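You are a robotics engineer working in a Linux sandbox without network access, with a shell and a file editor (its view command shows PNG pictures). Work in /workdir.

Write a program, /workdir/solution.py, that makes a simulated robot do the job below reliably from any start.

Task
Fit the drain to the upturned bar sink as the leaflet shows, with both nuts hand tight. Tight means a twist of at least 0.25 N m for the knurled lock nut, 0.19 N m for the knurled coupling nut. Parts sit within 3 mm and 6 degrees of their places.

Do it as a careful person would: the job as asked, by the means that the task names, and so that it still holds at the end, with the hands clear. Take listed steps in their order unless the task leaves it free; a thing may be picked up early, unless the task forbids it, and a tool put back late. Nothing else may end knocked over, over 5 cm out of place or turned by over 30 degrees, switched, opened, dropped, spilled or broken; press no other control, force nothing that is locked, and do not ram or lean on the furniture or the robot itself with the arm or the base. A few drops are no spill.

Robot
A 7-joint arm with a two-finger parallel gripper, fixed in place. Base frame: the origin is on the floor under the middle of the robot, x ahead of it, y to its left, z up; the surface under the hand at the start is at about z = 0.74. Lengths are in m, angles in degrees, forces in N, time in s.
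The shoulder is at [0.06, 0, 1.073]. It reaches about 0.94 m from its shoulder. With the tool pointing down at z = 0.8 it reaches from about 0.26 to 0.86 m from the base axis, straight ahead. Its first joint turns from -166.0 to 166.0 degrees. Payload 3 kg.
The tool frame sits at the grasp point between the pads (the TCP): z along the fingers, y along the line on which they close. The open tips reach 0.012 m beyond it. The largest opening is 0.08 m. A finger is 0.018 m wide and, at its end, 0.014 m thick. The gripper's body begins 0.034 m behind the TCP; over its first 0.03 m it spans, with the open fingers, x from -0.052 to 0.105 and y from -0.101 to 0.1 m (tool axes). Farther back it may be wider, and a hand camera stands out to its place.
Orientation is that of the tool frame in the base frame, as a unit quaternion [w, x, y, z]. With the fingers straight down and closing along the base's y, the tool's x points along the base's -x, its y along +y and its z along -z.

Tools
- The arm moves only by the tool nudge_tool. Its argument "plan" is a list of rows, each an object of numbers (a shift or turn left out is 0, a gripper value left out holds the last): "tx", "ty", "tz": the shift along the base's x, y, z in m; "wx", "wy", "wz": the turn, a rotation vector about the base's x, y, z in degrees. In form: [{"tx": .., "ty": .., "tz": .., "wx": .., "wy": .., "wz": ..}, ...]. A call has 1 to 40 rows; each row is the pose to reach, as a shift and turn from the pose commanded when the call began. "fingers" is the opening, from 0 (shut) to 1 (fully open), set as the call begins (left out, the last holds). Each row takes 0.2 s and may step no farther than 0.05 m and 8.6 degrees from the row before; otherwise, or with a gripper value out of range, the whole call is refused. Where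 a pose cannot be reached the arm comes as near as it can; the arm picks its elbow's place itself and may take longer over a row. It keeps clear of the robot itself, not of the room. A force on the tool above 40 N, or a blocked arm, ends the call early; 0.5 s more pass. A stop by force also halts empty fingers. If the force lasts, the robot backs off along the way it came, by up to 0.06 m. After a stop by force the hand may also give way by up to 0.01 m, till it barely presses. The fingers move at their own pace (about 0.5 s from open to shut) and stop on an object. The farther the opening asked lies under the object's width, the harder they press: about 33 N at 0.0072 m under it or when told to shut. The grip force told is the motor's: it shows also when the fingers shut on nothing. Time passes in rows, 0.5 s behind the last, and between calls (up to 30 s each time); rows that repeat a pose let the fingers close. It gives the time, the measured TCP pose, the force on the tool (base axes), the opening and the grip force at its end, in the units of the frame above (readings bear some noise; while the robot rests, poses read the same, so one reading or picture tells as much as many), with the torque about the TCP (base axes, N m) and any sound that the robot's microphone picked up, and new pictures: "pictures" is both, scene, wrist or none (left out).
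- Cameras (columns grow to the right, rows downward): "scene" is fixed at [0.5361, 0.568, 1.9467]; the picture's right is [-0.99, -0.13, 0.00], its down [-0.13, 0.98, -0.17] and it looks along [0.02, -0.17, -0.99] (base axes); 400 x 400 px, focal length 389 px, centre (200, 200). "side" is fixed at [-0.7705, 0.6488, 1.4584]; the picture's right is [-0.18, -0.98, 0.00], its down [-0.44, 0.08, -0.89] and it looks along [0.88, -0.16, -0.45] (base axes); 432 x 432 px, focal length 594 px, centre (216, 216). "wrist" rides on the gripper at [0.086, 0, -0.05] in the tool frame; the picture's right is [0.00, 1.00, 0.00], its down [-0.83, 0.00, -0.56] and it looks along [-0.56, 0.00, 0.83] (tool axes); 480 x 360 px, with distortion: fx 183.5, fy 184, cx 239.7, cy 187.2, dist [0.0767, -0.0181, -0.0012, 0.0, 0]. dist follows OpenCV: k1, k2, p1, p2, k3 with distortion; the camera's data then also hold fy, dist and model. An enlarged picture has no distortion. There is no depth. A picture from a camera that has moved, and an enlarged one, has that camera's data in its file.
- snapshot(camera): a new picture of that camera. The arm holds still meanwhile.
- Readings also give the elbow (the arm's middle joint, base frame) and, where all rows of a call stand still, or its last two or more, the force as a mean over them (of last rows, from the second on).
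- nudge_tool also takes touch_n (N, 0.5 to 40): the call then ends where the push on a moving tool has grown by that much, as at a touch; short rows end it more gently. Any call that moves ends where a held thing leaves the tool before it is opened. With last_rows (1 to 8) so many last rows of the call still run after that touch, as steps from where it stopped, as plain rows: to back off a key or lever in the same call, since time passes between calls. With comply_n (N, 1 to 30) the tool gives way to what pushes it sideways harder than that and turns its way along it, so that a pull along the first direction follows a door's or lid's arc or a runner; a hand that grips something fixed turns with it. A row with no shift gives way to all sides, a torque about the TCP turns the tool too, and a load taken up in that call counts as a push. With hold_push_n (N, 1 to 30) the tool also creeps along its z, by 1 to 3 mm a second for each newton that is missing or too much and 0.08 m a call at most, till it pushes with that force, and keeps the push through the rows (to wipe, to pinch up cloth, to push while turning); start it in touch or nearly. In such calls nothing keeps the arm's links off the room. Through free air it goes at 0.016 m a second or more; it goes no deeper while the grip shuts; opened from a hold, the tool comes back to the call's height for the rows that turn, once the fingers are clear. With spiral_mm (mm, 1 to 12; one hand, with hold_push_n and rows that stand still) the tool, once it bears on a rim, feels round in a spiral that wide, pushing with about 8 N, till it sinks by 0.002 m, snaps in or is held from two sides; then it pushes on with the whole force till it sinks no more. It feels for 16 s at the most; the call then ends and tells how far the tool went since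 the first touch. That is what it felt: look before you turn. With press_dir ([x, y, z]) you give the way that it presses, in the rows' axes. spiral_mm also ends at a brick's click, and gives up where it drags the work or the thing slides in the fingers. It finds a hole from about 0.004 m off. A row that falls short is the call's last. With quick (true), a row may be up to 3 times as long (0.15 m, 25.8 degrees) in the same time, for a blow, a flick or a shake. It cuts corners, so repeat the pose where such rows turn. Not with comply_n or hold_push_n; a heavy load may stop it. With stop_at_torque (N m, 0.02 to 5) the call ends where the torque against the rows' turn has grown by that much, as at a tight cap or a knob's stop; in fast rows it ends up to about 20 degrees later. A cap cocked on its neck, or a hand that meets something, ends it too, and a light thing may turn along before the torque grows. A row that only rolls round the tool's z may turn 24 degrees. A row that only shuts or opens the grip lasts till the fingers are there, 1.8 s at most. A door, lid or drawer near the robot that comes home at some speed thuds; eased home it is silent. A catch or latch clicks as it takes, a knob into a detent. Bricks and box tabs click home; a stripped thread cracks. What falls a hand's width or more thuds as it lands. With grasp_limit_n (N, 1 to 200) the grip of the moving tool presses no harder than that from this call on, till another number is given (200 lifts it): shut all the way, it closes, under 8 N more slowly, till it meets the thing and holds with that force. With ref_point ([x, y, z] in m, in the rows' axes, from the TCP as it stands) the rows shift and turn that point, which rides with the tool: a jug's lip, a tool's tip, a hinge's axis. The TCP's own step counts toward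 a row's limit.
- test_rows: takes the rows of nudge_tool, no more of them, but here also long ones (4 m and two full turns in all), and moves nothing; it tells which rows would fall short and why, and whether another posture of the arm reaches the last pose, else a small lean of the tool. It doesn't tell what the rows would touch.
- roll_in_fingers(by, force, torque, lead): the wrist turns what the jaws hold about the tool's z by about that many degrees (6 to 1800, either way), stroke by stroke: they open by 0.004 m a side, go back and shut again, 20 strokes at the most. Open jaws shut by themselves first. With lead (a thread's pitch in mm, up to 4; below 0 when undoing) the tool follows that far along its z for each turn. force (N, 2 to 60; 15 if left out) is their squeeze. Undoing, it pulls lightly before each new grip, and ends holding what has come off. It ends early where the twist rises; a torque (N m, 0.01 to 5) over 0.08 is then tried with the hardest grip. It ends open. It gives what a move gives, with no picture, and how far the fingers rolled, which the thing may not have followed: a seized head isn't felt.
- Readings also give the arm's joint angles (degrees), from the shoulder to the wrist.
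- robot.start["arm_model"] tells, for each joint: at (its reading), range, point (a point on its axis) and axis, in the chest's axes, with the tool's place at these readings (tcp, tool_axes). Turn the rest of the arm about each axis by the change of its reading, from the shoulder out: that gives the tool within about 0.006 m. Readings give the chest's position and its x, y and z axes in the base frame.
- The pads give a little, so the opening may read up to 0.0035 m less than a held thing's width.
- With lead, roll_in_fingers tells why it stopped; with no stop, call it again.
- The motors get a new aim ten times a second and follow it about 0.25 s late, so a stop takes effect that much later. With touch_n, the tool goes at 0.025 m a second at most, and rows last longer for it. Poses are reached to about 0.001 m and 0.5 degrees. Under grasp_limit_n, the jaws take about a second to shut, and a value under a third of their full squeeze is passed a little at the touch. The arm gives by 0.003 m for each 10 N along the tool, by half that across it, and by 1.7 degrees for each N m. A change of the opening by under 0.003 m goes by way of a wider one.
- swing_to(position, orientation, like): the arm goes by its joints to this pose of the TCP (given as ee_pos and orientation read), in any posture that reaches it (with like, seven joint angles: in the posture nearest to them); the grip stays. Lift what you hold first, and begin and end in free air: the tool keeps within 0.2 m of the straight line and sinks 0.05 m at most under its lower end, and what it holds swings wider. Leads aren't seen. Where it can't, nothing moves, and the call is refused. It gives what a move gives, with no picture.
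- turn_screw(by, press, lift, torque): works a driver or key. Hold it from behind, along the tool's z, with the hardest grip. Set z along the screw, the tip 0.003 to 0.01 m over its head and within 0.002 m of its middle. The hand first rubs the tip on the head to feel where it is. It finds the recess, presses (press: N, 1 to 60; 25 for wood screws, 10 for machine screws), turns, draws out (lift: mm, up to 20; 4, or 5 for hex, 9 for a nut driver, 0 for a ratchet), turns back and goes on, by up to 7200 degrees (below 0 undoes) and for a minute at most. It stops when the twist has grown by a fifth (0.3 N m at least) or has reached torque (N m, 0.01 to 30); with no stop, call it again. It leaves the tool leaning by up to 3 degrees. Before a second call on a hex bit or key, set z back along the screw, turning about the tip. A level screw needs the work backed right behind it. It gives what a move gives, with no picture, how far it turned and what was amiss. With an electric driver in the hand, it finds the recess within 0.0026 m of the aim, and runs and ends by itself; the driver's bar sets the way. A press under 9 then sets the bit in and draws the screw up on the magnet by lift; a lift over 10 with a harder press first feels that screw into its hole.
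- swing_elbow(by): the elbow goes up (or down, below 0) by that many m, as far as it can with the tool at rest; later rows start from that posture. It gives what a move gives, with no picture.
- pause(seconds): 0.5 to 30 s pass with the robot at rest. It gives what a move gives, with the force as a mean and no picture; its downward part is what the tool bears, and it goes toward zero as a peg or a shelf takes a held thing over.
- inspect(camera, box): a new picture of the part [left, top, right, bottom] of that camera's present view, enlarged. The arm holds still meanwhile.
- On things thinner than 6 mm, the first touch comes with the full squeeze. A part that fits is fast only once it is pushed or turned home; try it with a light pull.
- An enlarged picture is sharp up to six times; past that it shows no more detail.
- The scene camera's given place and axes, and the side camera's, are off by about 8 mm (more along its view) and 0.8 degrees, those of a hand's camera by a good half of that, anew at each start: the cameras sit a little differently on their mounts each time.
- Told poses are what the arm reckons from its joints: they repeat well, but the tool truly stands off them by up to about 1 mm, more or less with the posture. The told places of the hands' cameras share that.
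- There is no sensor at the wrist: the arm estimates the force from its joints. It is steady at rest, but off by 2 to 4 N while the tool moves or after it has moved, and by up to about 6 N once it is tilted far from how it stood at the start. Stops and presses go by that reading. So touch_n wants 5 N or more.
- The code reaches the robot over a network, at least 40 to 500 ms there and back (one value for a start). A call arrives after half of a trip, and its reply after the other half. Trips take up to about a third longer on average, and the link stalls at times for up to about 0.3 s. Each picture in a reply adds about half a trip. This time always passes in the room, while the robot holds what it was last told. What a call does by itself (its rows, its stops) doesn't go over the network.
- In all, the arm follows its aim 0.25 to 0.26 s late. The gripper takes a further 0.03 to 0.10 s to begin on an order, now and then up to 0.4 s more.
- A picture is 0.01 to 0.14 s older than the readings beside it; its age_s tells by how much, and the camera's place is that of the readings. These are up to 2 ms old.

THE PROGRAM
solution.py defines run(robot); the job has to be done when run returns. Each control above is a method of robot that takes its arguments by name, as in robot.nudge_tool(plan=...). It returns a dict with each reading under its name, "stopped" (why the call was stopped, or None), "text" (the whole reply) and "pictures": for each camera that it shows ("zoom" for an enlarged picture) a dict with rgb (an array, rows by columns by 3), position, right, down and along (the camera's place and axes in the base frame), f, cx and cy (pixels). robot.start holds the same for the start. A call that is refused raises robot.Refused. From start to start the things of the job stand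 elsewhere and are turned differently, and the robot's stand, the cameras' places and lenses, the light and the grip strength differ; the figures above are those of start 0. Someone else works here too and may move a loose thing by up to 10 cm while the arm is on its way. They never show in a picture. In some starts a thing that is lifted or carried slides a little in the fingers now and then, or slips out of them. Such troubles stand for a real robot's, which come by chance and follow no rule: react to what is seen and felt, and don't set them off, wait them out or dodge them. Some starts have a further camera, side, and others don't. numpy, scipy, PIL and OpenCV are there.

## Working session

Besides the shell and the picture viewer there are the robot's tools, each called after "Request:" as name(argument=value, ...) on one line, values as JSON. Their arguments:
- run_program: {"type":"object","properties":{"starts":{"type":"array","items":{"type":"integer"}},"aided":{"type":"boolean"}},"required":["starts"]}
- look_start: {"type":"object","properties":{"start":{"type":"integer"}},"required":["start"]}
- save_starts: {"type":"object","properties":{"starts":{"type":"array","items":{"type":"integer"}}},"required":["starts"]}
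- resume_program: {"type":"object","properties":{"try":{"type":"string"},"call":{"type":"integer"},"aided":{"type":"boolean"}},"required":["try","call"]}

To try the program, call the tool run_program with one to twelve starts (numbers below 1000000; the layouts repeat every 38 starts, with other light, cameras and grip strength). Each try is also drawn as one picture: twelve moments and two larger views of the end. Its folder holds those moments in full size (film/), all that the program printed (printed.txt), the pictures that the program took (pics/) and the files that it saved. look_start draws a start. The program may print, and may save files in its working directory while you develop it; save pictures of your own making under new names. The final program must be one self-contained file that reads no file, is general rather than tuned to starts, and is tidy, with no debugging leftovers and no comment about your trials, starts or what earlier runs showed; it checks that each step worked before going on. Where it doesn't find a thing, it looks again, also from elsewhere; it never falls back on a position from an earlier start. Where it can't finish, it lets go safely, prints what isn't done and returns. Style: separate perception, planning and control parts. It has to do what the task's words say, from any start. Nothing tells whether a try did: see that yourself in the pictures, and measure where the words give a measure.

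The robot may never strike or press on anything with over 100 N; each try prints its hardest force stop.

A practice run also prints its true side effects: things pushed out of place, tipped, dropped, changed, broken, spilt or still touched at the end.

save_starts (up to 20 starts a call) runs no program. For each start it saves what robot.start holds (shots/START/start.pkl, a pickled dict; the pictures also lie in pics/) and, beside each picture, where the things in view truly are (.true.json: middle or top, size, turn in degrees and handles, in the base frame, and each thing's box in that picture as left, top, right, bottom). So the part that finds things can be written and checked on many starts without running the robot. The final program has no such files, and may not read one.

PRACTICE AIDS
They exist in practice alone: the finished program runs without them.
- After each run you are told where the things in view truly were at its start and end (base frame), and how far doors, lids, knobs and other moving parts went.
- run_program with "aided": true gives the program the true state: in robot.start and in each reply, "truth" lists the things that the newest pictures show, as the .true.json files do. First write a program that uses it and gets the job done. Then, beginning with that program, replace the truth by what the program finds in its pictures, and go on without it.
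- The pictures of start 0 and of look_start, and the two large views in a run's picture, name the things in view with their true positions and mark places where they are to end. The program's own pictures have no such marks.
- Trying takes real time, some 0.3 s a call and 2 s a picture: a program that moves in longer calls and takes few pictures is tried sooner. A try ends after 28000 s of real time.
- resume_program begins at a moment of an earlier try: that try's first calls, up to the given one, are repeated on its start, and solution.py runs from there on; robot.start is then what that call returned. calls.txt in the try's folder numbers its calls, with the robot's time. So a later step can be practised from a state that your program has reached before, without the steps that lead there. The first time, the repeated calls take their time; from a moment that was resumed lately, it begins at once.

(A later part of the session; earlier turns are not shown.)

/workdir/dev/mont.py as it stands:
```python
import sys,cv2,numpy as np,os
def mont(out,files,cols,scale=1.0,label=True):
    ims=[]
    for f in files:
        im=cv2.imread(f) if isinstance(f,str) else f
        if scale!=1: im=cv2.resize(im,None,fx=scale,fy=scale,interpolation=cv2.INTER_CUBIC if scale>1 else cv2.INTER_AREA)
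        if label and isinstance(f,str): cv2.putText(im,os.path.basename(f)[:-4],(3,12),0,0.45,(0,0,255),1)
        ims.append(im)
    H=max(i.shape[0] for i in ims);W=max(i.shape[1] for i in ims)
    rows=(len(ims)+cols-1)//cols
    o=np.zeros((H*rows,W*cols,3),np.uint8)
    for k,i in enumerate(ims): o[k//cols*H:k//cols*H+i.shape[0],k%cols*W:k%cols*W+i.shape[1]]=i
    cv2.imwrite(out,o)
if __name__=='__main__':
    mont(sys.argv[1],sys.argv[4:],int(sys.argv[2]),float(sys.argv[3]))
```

Request:
run_program(starts=[0], aided=true)

```text
start 0: the program ran to its end; ended at 261 s after 122 calls; force stops 0; side effects: none; picture: runs/010_start0/film.png
truly, at the start (base frame, m): rubber gasket middle [0.237, 0.619, 0.759], turned -45.0 degrees; fibre friction ring middle [0.173, 0.711, 0.758], turned -45.0 degrees; pressure ring middle [0.354, 0.645, 0.753], turned -140.0 degrees; flanged washer middle [0.612, 0.3, 0.758], turned -147.0 degrees; chrome tailpiece middle [0.523, 0.303, 0.794], turned -41.0 degrees; knurled lock nut middle [0.317, 0.772, 0.755], turned -99.0 degrees; knurled coupling nut middle [0.768, 0.354, 0.757], turned -105.0 degrees; bar sink middle [0.463, 0.491, 0.828], turned -45.0 degrees
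truly, at the end (base frame, m): rubber gasket middle [0.237, 0.618, 0.759], turned -45.0 degrees; fibre friction ring middle [0.463, 0.491, 0.86], turned -46.0 degrees; pressure ring middle [0.463, 0.491, 0.865], turned -50.0 degrees; flanged washer middle [0.612, 0.3, 0.758], turned -147.0 degrees; chrome tailpiece middle [0.523, 0.303, 0.794], turned -41.0 degrees; knurled lock nut middle [0.463, 0.491, 0.88], turned -99.0 degrees; knurled coupling nut middle [0.768, 0.354, 0.757], turned -105.0 degrees; bar sink middle [0.463, 0.491, 0.828], turned -45.0 degrees; drain job board middle [0.456, 0.484, 0.749], turned -45.0 degrees; leg job board middle [0.495, 0.587, 0.496], turned -45.0 degrees
2, -0.381, 0.924, 0.0]
contact_force: [-0.1, 0.1, 0.1]
mean force: [-0.12, 0.08, 0.0]
moment: [-0.13, -0.13, -0.02]
finger_gap: 0.072
gripper_force: 0.1
joint angles: [41.9, 28.4, 9.3, 107.6, -6.1, 44.7, 9.7]
elbow: [0.2161, 0.1581, 1.312]
chest position: [0.0001, -0.0, 1.0731]
chest axes: [[1.0, 0.0, 0.0], [0.0, 1.0, 0.0], [0.0, 0.0, 1.0]]
fingers rolled: 720.0
strokes: 6
knurled lock nut rolled 0.46 0.63 [463.32 490.57 883.18] [ 0.3   0.23 57.3 ]
{'name': 'knurled lock nut', 'centre': [0.463, 0.491, 0.882], 'size': [0.057, 0.057, 0.013], 'yaw': -90.0, 'tilt': 0, 'foot_top_z': [0.876, 0.889]}
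   [244] roll_ n0 {'by': 720, 'force': 15, 'torque': 0.4, 'lead': 2.2} p[463.2 491.3 886.8] F[0.6 0.  0.4] Mz-0.06 g69.4/0.0 j3 13 fingers rolled: 376.0 | strokes: 5 | stopped: the twist at the wrist rose to the torque asked for
t: 244.4
ee_pos: [0.4632, 0.4913, 0.8868]
orientation: [-0.001, -0.526, 0.85, 0.001]
contact_force: [0.7, 0.1, 0.7]
mean force: [0.62, 0.04, 0.45]
moment: [-0.23, -0.01, -0.06]
finger_gap: 0.0694
gripper_force: 0.0
joint angles: [38.7, 28.8, 12.7, 107.8, -8.7, 44.4, -7.4]
elbow: [0.2219, 0.1528, 1.311]
chest position: [0.0001, -0.0, 1.0731]
chest axes: [[1.0, 0.0, 0.0], [0.0, 1.0, 0.0], [0.0, 0.0, 1.0]]
fingers rolled: 376.0
strokes: 5
stopped: the twist at the wrist rose to the torque asked for
knurled lock nut rolled 0.49 0.6 [462.87 489.85 881.4 ] [ 0.18  0.61 57.3 ]
{'name': 'knurled lock nut', 'centre': [0.463, 0.491, 0.88], 'size': [0.057, 0.057, 0.013], 'yaw': -99.0, 'tilt': 0, 'foot_top_z': [0.873, 0.886]}
   [261] roll_ n0 {'by': 720, 'force': 15, 'torque': 0.4, 'lead': 2.2} p[463.  491.5 886.8] F[0.3 0.7 0.1] Mz0.0 g70.7/0.0 j3 13 fingers rolled: 59.0 | strokes: 2 | stopped: the twist at the wrist rose to the torque asked for
t: 260.7
ee_pos: [0.463, 0.4915, 0.8868]
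orientation: [0.001, -0.517, 0.856, 0.001]
contact_force: [0.5, 0.7, 0.1]
mean force: [0.26, 0.74, 0.06]
moment: [-0.12, -0.07, 0.0]
finger_gap: 0.0707
gripper_force: 0.0
joint angles: [38.2, 28.7, 13.3, 108.0, -9.1, 44.1, -5.8]
elbow: [0.2228, 0.152, 1.3121]
chest position: [0.0001, -0.0, 1.0731]
chest axes: [[1.0, 0.0, 0.0], [0.0, 1.0, 0.0], [0.0, 0.0, 1.0]]
fingers rolled: 59.0
strokes: 2
stopped: the twist at the wrist rose to the torque asked for
knurled lock nut rolled 0.48 0.6 [462.51 489.7  881.37] [ 0.13  0.65 57.3 ]
{'name': 'knurled lock nut', 'centre': [0.463, 0.491, 0.88], 'size': [0.057, 0.057, 0.013], 'yaw': -99.0, 'tilt': 0, 'foot_top_z': [0.873, 0.886]}
```

```bash
cd /workdir; R=runs/010_start0; cat $R/printed.txt | cut -c1-330 | grep -v '^   .*nudge n[0-9]*  p' | grep -v '^chest\|^elbow\|^orient\|^ee_pos\|^contact\|^finger\|^gripper\|^t:'; python3 dev/mont.py dev/a.png 8 0.5 $(ls $R/d0*.png | tail -n +7)
```

```text
mount [-1.54  4.06  0.74] [ 0.35 -0.    0.54] sink [463.53 490.98 907.1 ] [  0.     0.   -45.21] 0.4713118393322019
   [25] nudge n15 {'fingers': 1.0} p[236.9 619.  800.7] F[-0.3 -0.1 -0.9] Mz0.04 g80.0/0.1 j3 1 
rubber gasket hover 0.53 0.7 [237.29 618.46 759.  ] [ 0.6   0.62 57.29]
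rubber gasket down 0.54 0.77 [237.52 618.52 759.27] [ 0.45  0.4  57.3 ]
rel [0.07 0.01 4.03]
   [35] nudge n5 {'fingers': 0.688, 'grasp_limit_n': 5.0} p[237.6 618.6 763.3] F[-0.1  0.1  1.3] Mz0.11 g52.8/1.1 j3 2 
rubber gasket held 0.06 0.09 [237.1  619.35 799.81] [ 0.27  0.02 57.3 ]
held [-0.26  1.38  2.89] [  0.05  -0.19 -57.3 ]
rubber gasket over 0.07 0.12 [459.68 488.7  918.4 ] [-0.26 -0.6  57.3 ]
held [3.91 2.65 4.99] [  0.54  -0.39 -57.3 ]
sink again [-0.24 -0.28  0.42]
   [50] nudge n11 {'touch_n': 6} p[467.9 491.2 890.6] F[-0.6  0.1  1. ] Mz-0.03 g55.8/0.1 j3 -4 
rubber gasket low 0.11 0.14 [462.88 489.53 882.22] [ 0.21 -0.31 57.3 ]
   [51] nudge n2 {'fingers': 0.875} p[467.9 491.3 890.6] F[-0.6 -0.1  0.8] Mz-0.04 g69.8/0.1 j3 -4 
rubber gasket placed 0.12 0.1 [465.54 493.01 856.53] [ 0.74 -1.52 57.27]
{'name': 'rubber gasket', 'centre': [0.237, 0.618, 0.759], 'size': [0.058, 0.058, 0.004], 'yaw': -45.0, 'tilt': 0, 'foot_top_z': [0.757, 0.76]}
   [58] nudge n19 {'fingers': 1.0} p[172.7 710.  798.7] F[ 0.5 -0.2  0.3] Mz-0.02 g79.8/0.0 j3 2 
fibre friction ring hover 0.59 0.76 [173.72 710.15 758.56] [ 0.22  0.12 57.3 ]
fibre friction ring down 0.6 0.83 [173.73 710.21 758.55] [ 0.39  0.4  57.3 ]
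rel [ 0.39 -0.03  4.25]
   [68] nudge n7 {'fingers': 0.0, 'grasp_limit_n': 8.0} p[173.3 710.2 762.9] F[ 0.2  0.7 -0.2] Mz-0.05 g57.6/6.1 j3 3 
fibre friction ring held 0.57 0.8 [173.6  710.05 798.16] [ 0.46  0.49 57.3 ]
held [-0.46 -0.27  4.34] [ -0.65   0.27 -57.3 ]
fibre friction ring over 0.54 0.74 [463.5  490.4  920.15] [ 0.57  0.37 57.3 ]
held [-0.21 -0.52  4.15] [ -0.79   0.18 -57.29]
sink again [ 0.06 -0.39  0.26]
   [83] nudge n15 {'touch_n': 6} p[463.3 490.3 876.2] F[-0.2 -0.2  0.6] Mz-0.14 g57.6/5.9 j3 -5 
fibre friction ring low 0.47 0.68 [463.73 490.21 872.4 ] [ 0.34  0.1  57.3 ]
   [84] nudge n2 {'fingers': 0.875} p[463.3 490.4 876.3] F[-0.6 -0.1  0.5] Mz-0.16 g69.6/0.1 j3 -5 
fibre friction ring placed 0.53 0.69 [464.09 490.46 859.86] [ 0.34  0.29 57.3 ]
{'name': 'fibre friction ring', 'centre': [0.463, 0.491, 0.86], 'size': [0.058, 0.058, 0.002], 'yaw': -45.0, 'tilt': 0, 'foot_top_z': [0.859, 0.861]}
   [92] nudge n21 {'fingers': 1.0} p[353.5 644.9 797.3] F[0.3 0.6 0. ] Mz-0.1 g79.5/0.0 j3 -11 
pressure ring hover 0.49 0.65 [353.7  644.35 754.01] [ 0.16  0.04 57.3 ]
pressure ring down 0.46 0.59 [353.68 644.4  754.13] [ 0.05 -0.14 57.3 ]
rel [0.39 0.19 8.47]
   [101] nudge n7 {'fingers': 0.0, 'grasp_limit_n': 25.0} p[353.8 644.  762.6] F[0.2 0.4 0.4] Mz0.02 g57.1/22.7 j3 -11 
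pressure ring held 0.43 0.57 [353.47 644.5  793.89] [ 0.05 -0.01 57.3 ]
held [ 0.18 -0.03  8.41] [ -0.15   0.07 -57.3 ]
pressure ring over 0.44 0.57 [463.16 490.31 923.42] [ 0.5   0.27 57.3 ]
held [ 0.65 -0.44  8.28] [ -0.5   -0.27 -57.3 ]
sink again [-0.16 -0.17  0.22]
   [119] nudge n16 {'touch_n': 6} p[463.8 491.  878.1] F[0.3 0.7 0.4] Mz0.05 g57.1/23.0 j3 -5 
pressure ring low 0.52 0.69 [463.44 489.92 869.78] [ 0.87  0.55 57.29]
   [120] nudge n2 {'fingers': 0.875} p[463.9 491.1 878.3] F[0.2 0.4 0.4] Mz0.03 g70.1/0.0 j3 -5 
pressure ring placed 0.59 0.74 [463.9  490.22 866.09] [-0.66 -0.46 57.29]
{'name': 'pressure ring', 'centre': [0.463, 0.491, 0.865], 'size': [0.058, 0.058, 0.009], 'yaw': -50.0, 'tilt': 0, 'foot_top_z': [0.861, 0.87]}
   [126] nudge n16 {'fingers': 1.0} p[316.9 772.1 801.5] F[-0.4  0.6 -0.1] Mz0.03 g80.0/0.1 j3 -0 
knurled lock nut hover 0.67 0.79 [316.99 771.44 756.34] [-0.08 -0.15 57.3 ]
knurled lock nut down 0.61 0.73 [317.   771.46 756.39] [ 0.   -0.14 57.3 ]
rel [1.37 0.02 7.18]
   [134] nudge n7 {'fingers': 0.0, 'grasp_limit_n': 25.0} p[316.9 771.6 763.7] F[0.9 0.  0.5] Mz-0.13 g56.2/22.8 j3 -0 
knurled lock nut held 0.69 0.8 [317.08 770.53 795.64] [-0.03 -0.15 57.3 ]
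held [ 1.48 -0.48  7.21] [ -9.84   0.12 -56.45]
knurled lock nut over 0.65 0.77 [463.14 491.84 925.67] [ 7.01  6.9  56.45]
held [ 1.52 -0.3   7.43] [-10.03   0.04 -56.42]
sink again [-0.17 -0.09  0.31]
   [149] nudge n14 {'touch_n': 6} p[463.5 490.9 894.8] F[-0.6 -0.2  1.1] Mz0.29 g56.2/22.7 j3 -4 stopped in row 12: the force on the tool changed by as much as was asked; the commanded pose now lies on the row's line, as far along as the tool got
knurled lock nut low 0.55 0.65 [463.46 490.46 887.14] [ 0.07  0.01 57.3 ]
   [150] nudge n2 {'fingers': 0.875} p[463.5 490.9 894.8] F[-0.4 -0.1  0.9] Mz0.3 g70.2/0.1 j3 -4 
knurled lock nut placed 0.57 0.71 [462.81 490.29 888.26] [-0.3  -0.48 57.3 ]
{'name': 'knurled lock nut', 'centre': [0.463, 0.491, 0.886], 'size': [0.057, 0.057, 0.013], 'yaw': -98.0, 'tilt': 0, 'foot_top_z': [0.88, 0.893]}
   [206] roll_ n0 {'by': 720, 'force': 15, 'torque': 0.4, 'lead': 2.2} p[463.5 491.1 888.3] F[-0.1  0.1  0. ] Mz-0.02 g72.0/0.1 j3 9 fingers rolled: 720.0 | strokes: 6
mean force: [-0.12, 0.08, 0.0]
moment: [-0.13, -0.13, -0.02]
joint angles: [41.9, 28.4, 9.3, 107.6, -6.1, 44.7, 9.7]
strokes: 6
knurled lock nut rolled 0.46 0.63 [463.32 490.57 883.18] [ 0.3   0.23 57.3 ]
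{'name': 'knurled lock nut', 'centre': [0.463, 0.491, 0.882], 'size': [0.057, 0.057, 0.013], 'yaw': -90.0, 'tilt': 0, 'foot_top_z': [0.876, 0.889]}
   [244] roll_ n0 {'by': 720, 'force': 15, 'torque': 0.4, 'lead': 2.2} p[463.2 491.3 886.8] F[0.6 0.  0.4] Mz-0.06 g69.4/0.0 j3 13 fingers rolled: 376.0 | strokes: 5 | stopped: the twist at the wrist rose to the torque asked for
mean force: [0.62, 0.04, 0.45]
moment: [-0.23, -0.01, -0.06]
joint angles: [38.7, 28.8, 12.7, 107.8, -8.7, 44.4, -7.4]
strokes: 5
stopped: the twist at the wrist rose to the torque asked for
knurled lock nut rolled 0.49 0.6 [462.87 489.85 881.4 ] [ 0.18  0.61 57.3 ]
{'name': 'knurled lock nut', 'centre': [0.463, 0.491, 0.88], 'size': [0.057, 0.057, 0.013], 'yaw': -99.0, 'tilt': 0, 'foot_top_z': [0.873, 0.886]}
   [261] roll_ n0 {'by': 720, 'force': 15, 'torque': 0.4, 'lead': 2.2} p[463.  491.5 886.8] F[0.3 0.7 0.1] Mz0.0 g70.7/0.0 j3 13 fingers rolled: 59.0 | strokes: 2 | stopped: the twist at the wrist rose to the torque asked for
mean force: [0.26, 0.74, 0.06]
moment: [-0.12, -0.07, 0.0]
joint angles: [38.2, 28.7, 13.3, 108.0, -9.1, 44.1, -5.8]
strokes: 2
stopped: the twist at the wrist rose to the torque asked for
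knurled lock nut rolled 0.48 0.6 [462.51 489.7  881.37] [ 0.13  0.65 57.3 ]
{'name': 'knurled lock nut', 'centre': [0.463, 0.491, 0.88], 'size': [0.057, 0.057, 0.013], 'yaw': -99.0, 'tilt': 0, 'foot_top_z': [0.873, 0.886]}
```

```bash
cd /workdir; ls; wc -l src/*.py dev/*; cat src/a_shapes.py
```

```text
dev
pics
runs
shots
solution.py
src
start0
     255 src/a_shapes.py
     209 src/b_percept.py
     117 src/c_plan.py
     115 src/d_control.py
    7314 dev/a.png
    6264 dev/b.png
      25 dev/base.py
       3 dev/build.sh
       3 dev/cal0.pkl
      22 dev/dbg.py
      38 dev/exp1.py
      16 dev/exp2.py
      25 dev/exp3.py
      70 dev/fit0.py
      15 dev/lay.py
      20 dev/lib.py
      15 dev/mont.py
      20 dev/prof.py
      21 dev/prof2.py
   17133 dev/scenes0.png
   15371 dev/scenes1.png
      15 dev/sheet0.py
     343 dev/starts.txt
      18 dev/t1.py
      19 dev/t2.py
      10 dev/t3.py
   47476 total
"""Fits the drain to the upturned bar sink, in the order of the leaflet.

The parts of this file: shapes, perception, planning, control, and the job itself.
Lengths are in m and angles in degrees, unless a name or a comment says otherwise.
"""
from dataclasses import dataclass, replace

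import cv2
import numpy as np
from scipy.optimize import least_squares
from scipy.spatial.transform import Rotation

MM = 0.001
UP = np.array([0.0, 0.0, 1.0])
TABLE_Z = 0.74


class Failure(Exception):
    """A step did not work."""


def unit(v):
    v = np.asarray(v, float)
    return v / (np.linalg.norm(v, axis=-1, keepdims=True) + 1e-12)


def turn(rotvec):
    """The matrix of a rotation vector in degrees."""
    return Rotation.from_rotvec(np.asarray(rotvec, float), degrees=True).as_matrix()


def rotvec_of(matrix):
    return Rotation.from_matrix(matrix).as_rotvec(degrees=True)


def turn_onto(a, b):
    """The shortest turn that takes direction a to direction b."""
    axis = np.cross(a, b)
    if np.linalg.norm(axis) < 1e-9:
        axis = np.cross(a, [1.0, 0.0, 0.0] if abs(a[0]) < 0.9 else [0.0, 1.0, 0.0])
    return turn(unit(axis) * angle_between(a, b))


def angle_between(a, b):
    return float(np.degrees(np.arccos(np.clip(unit(a) @ unit(b), -1, 1))))


def heading(yaw):
    return np.array([np.cos(np.radians(yaw)), np.sin(np.radians(yaw)), 0.0])


def azimuth(v):
    return float(np.degrees(np.arctan2(v[1], v[0])))


def wrap(angle):
    return (angle + 180.0) % 360.0 - 180.0


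def flat(v):
    return np.array([v[0], v[1], 0.0])


@dataclass
class Pose:
    """A frame: its origin, and its axes as the columns of a matrix."""
    p: np.ndarray
    R: np.ndarray

    @property
    def axis(self):
        return self.R[:, 2]

    def to_world(self, points):
        return np.asarray(points) @ self.R.T + self.p

    def to_local(self, points):
        return (np.asarray(points) - self.p) @ self.R

    def __matmul__(self, other):
        return Pose(self.to_world(other.p), self.R @ other.R)

    def inverse(self):
        return Pose(-self.R.T @ self.p, self.R.T)

    def shifted(self, by):
        return Pose(self.p + by, self.R)

    def turned(self, rotation, about):
        return Pose(about + rotation @ (self.p - about), rotation @ self.R)


def outside(*beyond):
    """The distance from a solid, given how far beyond each of its faces the points lie."""
    beyond = np.array(beyond)
    return np.linalg.norm(beyond.clip(0), axis=0) + np.minimum(beyond.max(axis=0), 0)


def upright(point):
    return Pose(np.array(point, float), np.eye(3))


# ======================================================================================
# Shapes
# ======================================================================================

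class Lathe:
    """A round thing. Its frame sits in its middle, with z along its axis.

    section: the corners of its cross-section as (radius, height over its foot) in mm.
    rims: those corners that show as edges. walls: (radius, from, to) of long outer walls.
    """
    CELL = 0.25 * MM

    def __init__(self, name, section, rims, walls=()):
        self.name = name
        section = np.array(section, float) * MM
        self.radius, self.height = section.max(axis=0)
        self.bore = section[:, 0].min()
        self.section = section - [0, self.height / 2]
        self.rims = np.array(rims, float) * MM - [0, self.height / 2]
        self.walls = [np.array(w) * MM - [0, self.height / 2, self.height / 2] for w in walls]
        self.solid = np.zeros((int(self.height / self.CELL) + 2, int(self.radius / self.CELL) + 2), np.uint8)
        cv2.fillPoly(self.solid, [np.round(section / self.CELL).astype(np.int32)], 1)
        self.solid = cv2.erode(self.solid, np.ones((3, 3), np.uint8), borderValue=0)

    def outline(self, eye, step):
        """Points on the edges and their directions, for an eye in the thing's own frame."""
        points, tangents = [], []
        for r, z in self.rims:
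            a = np.linspace(0, 2 * np.pi, max(12, int(2 * np.pi * r / step)), endpoint=False)
            points.append(np.c_[r * np.cos(a), r * np.sin(a), np.full(len(a), z)])
            tangents.append(np.c_[-np.sin(a), np.cos(a), 0 * a])
        for r, low, high in self.walls:
            spread = np.degrees(np.arccos(min(1.0, r / (np.hypot(*eye[:2]) + 1e-9))))
            for side in (-spread, spread) if spread > 20 else ():
                z = np.arange(low, high, step)
                points.append(r * heading(azimuth(eye) + side) + z[:, None] * UP)
                tangents.append(np.tile(UP, (len(z), 1)))
        return np.vstack(points), np.vstack(tangents)

    def hides(self, points, eye):
        """Which of the points (own frame) the thing hides from the eye."""
        way = unit(eye - points)
        size = np.hypot(self.radius, self.height / 2)
        nearest = -(points * way).sum(axis=1, keepdims=True)
        along = nearest + np.arange(-size, size, 0.7 * MM)
        q = points[:, None] + along[..., None] * way[:, None]
        row = np.round((q[..., 2] + self.height / 2) / self.CELL).astype(int)
        col = np.round(np.hypot(q[..., 0], q[..., 1]) / self.CELL).astype(int)
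        inside = self.solid[row.clip(0, self.solid.shape[0] - 1), col.clip(0, self.solid.shape[1] - 1)]
        return ((inside > 0) & (along > 0.5 * MM)).any(axis=1)

    def distance(self, points):
        radius = self.walls[0][0] if self.walls else self.radius
        return outside(np.hypot(points[:, 0], points[:, 1]) - radius, np.abs(points[:, 2]) - self.height / 2)


class Block:
    """A box between two corners."""

    def __init__(self, low, high):
        self.low, self.high = np.minimum(low, high), np.maximum(low, high)

    def hides(self, points, eye):
        way = eye - points + 1e-12
        a, b = (self.low - points) / way, (self.high - points) / way
        enter, leave = np.minimum(a, b).max(axis=1), np.maximum(a, b).min(axis=1)
        return (enter < leave) & (leave > 0) & (enter < 1)

    def surface(self, step):
        axes = [np.linspace(a, b, int(np.ceil((b - a) / step)) + 1) for a, b in zip(self.low, self.high)]
        grid = np.stack(np.meshgrid(*axes), axis=-1).reshape(-1, 3)
        return grid[((grid == self.low) | (grid == self.high)).any(axis=1)]


def ring(name, inner, outer, height):
    corners = [(inner, 0), (outer, 0), (outer, height), (inner, height)]
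    return Lathe(name, corners, corners)


GASKET = ring("rubber gasket", 23.7, 29, 3.5)
FIBRE_RING = ring("fibre friction ring", 23.7, 29, 1.8)
PRESSURE_RING = Lathe("pressure ring",
                      [(23.7, 0), (29, 0), (29, 8.8), (24.6, 8.8), (23.7, 7.9)],
                      [(23.7, 0), (29, 0), (29, 8.8), (24.6, 8.8), (23.7, 7.9)])
LOCK_NUT = Lathe("knurled lock nut",
                 [(23.6, 0), (28.4, 0), (28.4, 12), (27.8, 12.7), (23.6, 12.7)],
                 [(23.6, 0), (28.2, 0), (28.0, 12.7), (23.6, 12.7)])
WASHER = Lathe("flanged washer",
               [(11.3, 0), (13.6, 0), (14.4, 1), (14.4, 7), (18, 7), (18, 9), (13.8, 9), (13.8, 16.5),
                (12.8, 18), (11.3, 18)],
               [(11.3, 0), (13.6, 0), (18, 7), (18, 9), (12.8, 18), (11.3, 18)])
TAILPIECE = Lathe("chrome tailpiece",
                  [(14.4, 0), (17.8, 0), (17.8, 1.5), (15.9, 1.5), (15.9, 90), (14.4, 90)],
                  [(14.4, 0), (17.8, 0), (17.8, 1.5), (15.9, 90), (14.4, 90)], walls=[(15.9, 5, 87)])
COUPLING_NUT = Lathe("knurled coupling nut",
                     [(19.5, 0), (24.2, 0), (24.2, 15), (23.7, 16), (16.65, 16), (16.65, 13), (19.5, 13)],
                     [(19.5, 0), (24.0, 0), (23.8, 16), (16.65, 16), (16.65, 13)])
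HOLDER = ring("wooden holder", 16, 26, 8)
PARTS = (GASKET, FIBRE_RING, PRESSURE_RING, LOCK_NUT, WASHER, TAILPIECE, COUPLING_NUT)
PITCH = 2.2 * MM


class Sink:
    """The upturned sink. Its frame sits in the mouth of the spud; the label lies toward -y."""
    name = "bar sink"
    SPUD_HEIGHT = 48 * MM
    HEIGHT = 158 * MM
    BOARD_THICKNESS = 9 * MM
    SPUD = Lathe("spud", [(15, 0), (22.7, 0), (22.7, 21.5), (18, 26), (18, 34), (18.7, 35), (18.7, 46.5),
                          (17.6, 48), (16, 48), (15, 47)], [(15, 47)])
    SPUD_MIDDLE = np.array([0, 0, -SPUD_HEIGHT / 2])
    BOWL = Block(np.array([-100, -100, -158]) * MM, np.array([100, 100, -50]) * MM)
    PATCHES = np.array([(42, 82, -55, 55, -47.4), (-82, -42, -55, 55, -47.4), (-35, 35, -75, -55, -47.7)]) * MM

    def outline(self, eye, step):
        points, tangents = self.SPUD.outline(eye - self.SPUD_MIDDLE, step / 3)
        points, tangents = [points + self.SPUD_MIDDLE], [tangents]
        for left, right, near, far, z in self.PATCHES:
            corners = np.array([(left, near, z), (right, near, z), (right, far, z), (left, far, z)])
            for a, b in zip(corners, np.roll(corners, -1, axis=0)):
                length = np.linalg.norm(b - a)
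                along = np.arange(2 * MM, length - MM, 1.5 * step)
                points.append(a + along[:, None] * unit(b - a))
                tangents.append(np.tile(unit(b - a), (len(along), 1)))
        return np.vstack(points), np.vstack(tangents)

    def hides(self, points, eye):
        return self.SPUD.hides(points - self.SPUD_MIDDLE, eye - self.SPUD_MIDDLE) | self.BOWL.hides(points, eye)


SINK = Sink()
TIP = 12 * MM
FULL_GAP = 0.08


def finger_blocks(gap):
    """The two fingers in the tool frame."""
    blocks = []
    for side in (-1, 1):
        for x, inner, outer, low, high in ((9.5, -1.5, 14, -11, 12), (10.5, 5, 21, -22, -11), (11, 10, 27, -36, -22)):
            blocks.append(Block([-x * MM, side * (gap / 2 + inner * MM), low * MM],
                                [x * MM, side * (gap / 2 + outer * MM), high * MM]))
    return blocks


PALM = Block(np.array([-20, -102, -100]) * MM, np.array([20, 102, -34]) * MM)
BODY_BLOCKS = (PALM,
               Block(np.array([-53, -30, -100]) * MM, np.array([-28, 30, -58]) * MM),
               Block(np.array([68, -16, -80]) * MM, np.array([106, 16, -38]) * MM),
               Block(np.array([20, -7, -102]) * MM, np.array([75, 7, -65]) * MM),
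               Block(np.array([-46, -46, -260]) * MM, np.array([46, 46, -100]) * MM))
```

```bash
cd /workdir; cat src/b_percept.py src/c_plan.py
```

```text
# ======================================================================================
# Perception
# ======================================================================================

class View:
    """One picture with its camera, and the edges in it.

    mount: how the camera truly stands off its told place, in its own axes.
    screens: (shape, pose) pairs of things that may stand in the way.
    """

    def __init__(self, picture, mount=None, screens=()):
        self.rgb = np.ascontiguousarray(picture["rgb"])
        u, _, vt = np.linalg.svd(np.array([picture["right"], picture["down"], picture["along"]], float).T)
        self.told = Pose(np.array(picture["position"], float), u @ vt)
        self.camera = self.told if mount is None else self.told @ mount
        self.focal = np.array([picture["f"], picture.get("fy", picture["f"])], float)
        self.centre = np.array([picture["cx"], picture["cy"]], float) - 0.5
        self.dist = np.array(picture.get("dist", np.zeros(5)), float)
        self.size = np.array(self.rgb.shape[1::-1])
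        self.screens = list(screens)
        self.tone = cv2.GaussianBlur(np.sqrt(self.rgb.astype(np.float32) + 12) * 20, (0, 0), 0.8)
        self._edges, self._fields = None, {}

    def project(self, points, camera=None):
        q = (camera or self.camera).to_local(points)
        xy = q[..., :2] / np.maximum(q[..., 2:], 1e-3)
        if self.dist.any():
            k1, k2, p1, p2, _ = self.dist
            x, y = xy[..., 0], xy[..., 1]
            r2 = np.minimum(x * x + y * y, 3.5)
            gain = 1 + k1 * r2 + k2 * r2 * r2
            xy = np.stack([x * gain + 2 * p1 * x * y + p2 * (r2 + 2 * x * x),
                           y * gain + 2 * p2 * x * y + p1 * (r2 + 2 * y * y)], axis=-1)
        return xy * self.focal + self.centre

    def scale(self, point):
        """Pixels to the metre at that point."""
        return self.focal[0] / max(self.camera.to_local(point)[2], 0.02)

    def shows(self, points, margin=3):
        """Which points are in the picture with nothing known before them."""
        xy = self.project(points)
        seen = ((xy > margin) & (xy < self.size - 1 - margin)).all(axis=-1)
        for shape, pose in self.screens:
            seen &= ~shape.hides(pose.to_local(points), pose.to_local(self.camera.p))
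        return seen

    def edges(self):
        if self._edges is None:
            self._edges = find_edges(self.tone)
        return self._edges

    def field(self, blur):
        if blur not in self._fields:
            self._fields[blur] = spread_edges(self.edges()[0], blur)
        return self._fields[blur]


def sample(image, xy):
    """The image's values at the pixels xy, an array of any shape."""
    points = np.asarray(xy, np.float32).reshape(-1, 2)
    padded = np.resize(points, (max(1, -(-len(points) // 1024)), 1024, 2))
    values = cv2.remap(image, padded, None, cv2.INTER_LINEAR, borderMode=cv2.BORDER_CONSTANT)
    return values.reshape((-1,) + image.shape[2:])[:len(points)].reshape(np.shape(xy)[:-1] + image.shape[2:])


def find_edges(tone):
    """Thin colour edges as (cos, sin) of twice their normal's angle, and the level of the grain."""
    gx = cv2.Sobel(tone, cv2.CV_32F, 1, 0, scale=1 / 8)
    gy = cv2.Sobel(tone, cv2.CV_32F, 0, 1, scale=1 / 8)
    double = np.dstack([(gx * gx - gy * gy).sum(axis=2), 2 * (gx * gy).sum(axis=2)])
    power = np.linalg.norm(double, axis=2)
    strength = np.sqrt(power)
    grain = max(float(np.percentile(strength[strength > 0], 40)), 0.6) if strength.any() else 1.0
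    angle = np.arctan2(double[..., 1], double[..., 0]) / 2
    across = np.dstack([np.cos(angle), np.sin(angle)])
    grid = np.dstack(np.meshgrid(*(np.arange(n, dtype=np.float32) for n in tone.shape[1::-1])))
    ridge = (strength >= sample(strength, grid + across)) & (strength > sample(strength, grid - across))
    weight = ridge * power / (power + (3.5 * grain) ** 2) * np.abs(across).max(axis=2).clip(0.75, 1)
    return (double / (power[..., None] + 1e-9) * weight[..., None]).astype(np.float32), grain


def spread_edges(edges, blur):
    """Edges blurred so that one clear line still reads about 1 along its middle."""
    field = cv2.GaussianBlur(edges, (0, 0), blur) * np.float32(blur * np.sqrt(2 * np.pi))
    return field / np.maximum(1, np.linalg.norm(field, axis=2, keepdims=True))


def visible_outline(view, shape, pose, step):
    """The edge points that the view should show (shape's frame), their pixels and their normals."""
    eye = pose.to_local(view.camera.p)
    points, tangents = shape.outline(eye, step)
    keep = view.shows(pose.to_world(points))
    keep[keep] = ~shape.hides(points[keep], eye)
    points, tangents = points[keep], tangents[keep]
    xy = view.project(pose.to_world(points))
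    along = view.project(pose.to_world(points + 0.2 * MM * tangents)) - xy
    keep = np.linalg.norm(along, axis=1) > 0.25 * 0.2 * MM * view.scale(pose.p)
    return points[keep], xy[keep], unit(along[keep]) @ np.array([[0, 1], [-1, 0]])


def agreement(views, shape, pose, shifts, tolerance, step=2.5 * MM):
    """How well the pictures' edges bear the shape out (0 to 1) at each shift from the pose."""
    total, count = np.zeros(len(shifts)), 0
    for view in views:
        points, _, normals = visible_outline(view, shape, pose, step)
        if len(points) == 0:
            continue
        wanted = np.c_[normals[:, 0] ** 2 - normals[:, 1] ** 2, 2 * normals[:, 0] * normals[:, 1]]
        field = view.field(max(0.8, round(tolerance * view.scale(pose.p) * 2) / 2))
        xy = view.project(pose.to_world(points)[None] + shifts[:, None])
        total += (sample(field, xy) * wanted).sum(axis=(1, 2))
        count += len(points)
    return total / max(count, 25)


def lattice(reach, step):
    axes = [np.arange(-round(r / step), round(r / step) + 1) * step for r in reach]
    return np.stack(np.meshgrid(*axes), axis=-1).reshape(-1, 3)


def search(views, shape, poses, reach):
    """The best of the poses, each shifted by up to reach along its own axes. Returns (score, pose)."""
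    step = max(0.8 * MM, max(reach) / 8, 0.8 / max(v.scale(poses[0].p) for v in views))
    best = (-1.0, poses[0])
    for pose in poses:
        shifts = lattice(reach, step) @ pose.R.T
        scores = agreement(views, shape, pose, shifts, 0.5 * step, 4 * MM)
        if scores.max() > best[0]:
            best = (float(scores.max()), pose.shifted(shifts[scores.argmax()]))
    pose = best[1]
    shifts = lattice(np.minimum(reach, 1.4 * step), step / 3) @ pose.R.T
    scores = agreement(views, shape, pose, shifts, 0.2 * step)
    return float(scores.max()), pose.shifted(shifts[scores.argmax()])


def match_edges(view, shape, pose, window, step=1.5 * MM):
    """Pairs the shape's outline with edges within window pixels: points, pixels found, normals."""
    points, xy, normals = visible_outline(view, shape, pose, step)
    offsets = np.arange(-window - 1.5, window + 1.6, 0.5)
    line = xy[:, None] + offsets[:, None] * normals[:, None]
    side = normals[:, None, ::-1] * [1, -1]
    profile = (sample(view.tone, line + side) + sample(view.tone, line) + sample(view.tone, line - side)) / 3
    slope = np.linalg.norm(profile[:, 2:] - profile[:, :-2], axis=2)
    before, here, after = slope[:, :-2], slope[:, 1:-1], slope[:, 2:]
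    offsets = offsets[2:-2]
    peak = (here > before) & (here >= after) & (here > 2.5 * view.edges()[1])
    merit = peak * np.sqrt(here) * np.exp(-(offsets / window) ** 2)
    rows, best = np.arange(len(points)), merit.argmax(axis=1)
    a, b, c = before[rows, best], here[rows, best], after[rows, best]
    keep = merit[rows, best] > 0
    found = xy + (offsets[best] + 0.25 * (a - c) / np.minimum(a - 2 * b + c, -1e-6))[:, None] * normals
    return points[keep], found[keep], normals[keep]


def edge_gaps(view, pose, match, camera=None):
    points, found, normals = match
    return ((view.project(pose.to_world(points), camera) - found) * normals).sum(axis=1)


def refine(views, shape, pose, give, windows=(3, 2, 1.5)):
    """Fits the pose to the edges. give: the play of its shift (mm) and turn (degrees) in its own axes."""
    give = np.array(give, float)

    def moved(x):
        return pose @ Pose(x[:3] * give[:3] * MM, turn(x[3:] * give[3:]))

    x = np.zeros(6)
    for window in windows:
        matches = [match_edges(view, shape, moved(x), window) for view in views]
        x = least_squares(lambda y: np.concatenate([edge_gaps(v, moved(y), m) for v, m in zip(views, matches)] + [y]),
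                          x, loss="soft_l1", f_scale=0.5, max_nfev=15).x
    return moved(x)


def fit_score(views, shape, pose):
    return float(agreement(views, shape, pose, np.zeros((1, 3)), 0.3 * MM, 1.5 * MM)[0])


def calibrate(views, sink):
    """Fits the hand camera's mount and the sink's pose to pictures taken from several sides.

    Returns the mount, the sink's pose and the median misfit in pixels.
    """
    seen = []
    for view in views:
        pose = search([view], SINK, [sink.turned(turn(a * UP), sink.p) for a in (-2, 0, 2)], [14 * MM] * 3)[1]
        seen.append(refine([view], SINK, pose, (5, 5, 5, 1.5, 1.5, 2), (5, 3, 2)))

    def unpack(x):
        return Pose(x[:3] * MM, turn(x[3:6])), Pose(sink.p + x[6:9] * MM, turn(x[9] * UP) @ sink.R)

    def gaps(x):
        mount, pose = unpack(x)
        return np.concatenate([edge_gaps(v, pose, m, v.told @ mount) for v, m in zip(views, matches)]
                              + [x[:3] / 10, x[3:6]])

    x = np.zeros(10)
    for window in (2, 3, 2):
        matches = [match_edges(view, SINK, pose, window) for view, pose in zip(views, seen)]
        x = least_squares(gaps, x, loss="soft_l1", f_scale=0.5).x
        mount, pose = unpack(x)
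        seen = [pose] * len(views)
        for view in views:
            view.camera = view.told @ mount
    return mount, pose, float(np.median(np.abs(gaps(x))))


# ======================================================================================
# Planning
# ======================================================================================

def hand_axes(yaw, lean=0.0):
    """The tool's axes with the hand camera facing yaw and the fingers leaning forward that way."""
    return turn(yaw * UP) @ turn([0, -lean, 0]) @ np.diag([-1.0, 1.0, -1.0])


class Kinematics:
    """The arm's joints, from the model that the robot gives of itself."""
    MARGIN = 4.0

    def __init__(self, start):
        model, chest = start["arm_model"], np.array(start["chest position"])
        self.at = np.array(model["at"], float)
        self.low, self.high = np.array(model["range"], float).T + [[self.MARGIN], [-self.MARGIN]]
        self.points = np.array(model["point"]) + chest
        self.axes = unit(model["axis"])
        self.tool = Pose(np.array(model["tcp"]) + chest, Rotation.from_matrix(np.array(model["tool_axes"]).T).as_matrix())
        self.shoulder = self.points[1]

    def forward(self, joints):
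        """The tool's pose, and a point on each joint's axis with that axis."""
        rotations = turn(self.axes * (joints - self.at)[:, None])
        link, points, axes = upright(np.zeros(3)), [], []
        for point, axis, rotation in zip(self.points, self.axes, rotations):
            points.append(link.to_world(point))
            axes.append(link.R @ axis)
            link = link @ Pose(point - rotation @ point, rotation)
        return link @ self.tool, np.array(points), np.array(axes)

    def solve(self, pose, like):
        """Joint angles near like that reach the pose with the elbow up, or None."""
        joints = np.array(like, float)
        low = np.maximum(self.low, [-360, -360, -360, 31, -360, -360, -360])
        for count in range(60):
            tool, points, axes = self.forward(joints)
            error = np.r_[pose.p - tool.p, 0.3 * np.radians(rotvec_of(pose.R @ tool.R.T))]
            if np.linalg.norm(error) < 0.3 * MM and count > 4:
                return joints
            jacobian = np.vstack([np.cross(axes, tool.p - points).T, 0.3 * axes.T])
            jacobian[:, (joints <= low) | (joints >= self.high)] *= 0.2
            inverse = jacobian.T @ np.linalg.inv(jacobian @ jacobian.T + 2e-4 * np.eye(6))
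            ease = np.zeros(7)
            ease[2] = -0.5 * np.radians(joints[2]) * (count < 12)
            step = np.degrees(inverse @ error + ease - inverse @ (jacobian @ ease))
            joints = np.clip(joints + step * min(1, 20 / (np.abs(step).max() + 1e-9)), low, self.high)
        return None

    def posture(self, pose):
        """The plain posture for a pose: elbow up, forearm toward the wrist. None if out of reach."""
        wrist = pose.p - 0.21 * pose.axis
        first = azimuth(wrist - self.shoulder)
        yaw = azimuth(np.cross(pose.R[:, 1], UP))
        last = wrap(first - yaw + 45) - 45
        return self.solve(pose, [first, 25, 0, 100, 0, 55, np.clip(last, self.low[6], self.high[6])])


class Scene:
    """What stands where: the sink, the loose parts, and the fixtures on the board."""
    BOARD = np.array([[-440, -180], [440, 160]]) * MM

    def __init__(self, sink):
        self.sink = sink
        self.board_z = sink.p[2] - SINK.HEIGHT
        self.loose = {}
        self.fitted = {}
        self.fixtures = []

    def things(self, but=None):
        everything = list(self.loose.items()) + list(self.fitted.items()) + self.fixtures
        return [(shape, pose) for shape, pose in everything if shape is not but]

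    def screens(self, but=None):
        return [(SINK, self.sink)] + [(s, p) for s, p in self.things(but) if s is TAILPIECE or s in self.fitted]

    def on_board(self, points, margin=0.0):
        q = self.sink.to_local(points)[..., :2]
        return ((q > self.BOARD[0] + margin) & (q < self.BOARD[1] - margin)).all(axis=-1)

    def ground(self, points):
        """The height of the surface under the points."""
        q = np.abs(self.sink.to_local(points)[..., :2]).max(axis=-1)
        z = np.where(self.on_board(points, -2 * MM), self.board_z, self.board_z - SINK.BOARD_THICKNESS)
        z = np.where(q < 141 * MM, self.board_z + 2 * MM, z)
        return np.where(q < 100 * MM, self.sink.p[2] - SINK.SPUD_HEIGHT, z)

    def room(self, points, but=None):
        """The least distance of the points from all that stands up from the ground."""
        q = self.sink.to_local(points)
        over_top = q[:, 2] + SINK.SPUD_HEIGHT
        half = 0.104 - 0.11 * np.minimum(over_top, 0)
        corner = np.abs(q[:, :2]) - (half[:, None] - 0.025)
        beside = np.linalg.norm(corner.clip(0), axis=1) + np.minimum(corner.max(axis=1), 0) - 0.025
        height = points[:, 2] - self.board_z
        behind = 0.19 + 0.45 * height - q[:, 1]
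        gaps = [np.where(q[:, 2] < -SINK.SPUD_HEIGHT, beside, np.inf).min() if but is not SINK else np.inf,
                outside(np.hypot(q[:, 0], q[:, 1]) - 0.019, q[:, 2]).min(),
                outside(np.hypot(q[:, 0], q[:, 1]) - 0.023, q[:, 2] + 0.024).min(),
                outside(behind, -0.03 - q[:, 0], height - 0.3).min(),
                outside(q[:, 0] + 0.5, height - 0.07).min()]
        for shape, pose in self.things(but):
            gaps.append(shape.distance(pose.to_local(points)).min())
        return float(min(gaps))

    def headroom(self, points):
        return float((points[:, 2] - self.ground(points)).min())


BODY_POINTS = np.vstack([block.surface(7 * MM) for block in BODY_BLOCKS[:-1]] + [BODY_BLOCKS[-1].surface(15 * MM)])


def finger_points(gap):
    return np.vstack([block.surface(4 * MM) for block in finger_blocks(gap)])
```

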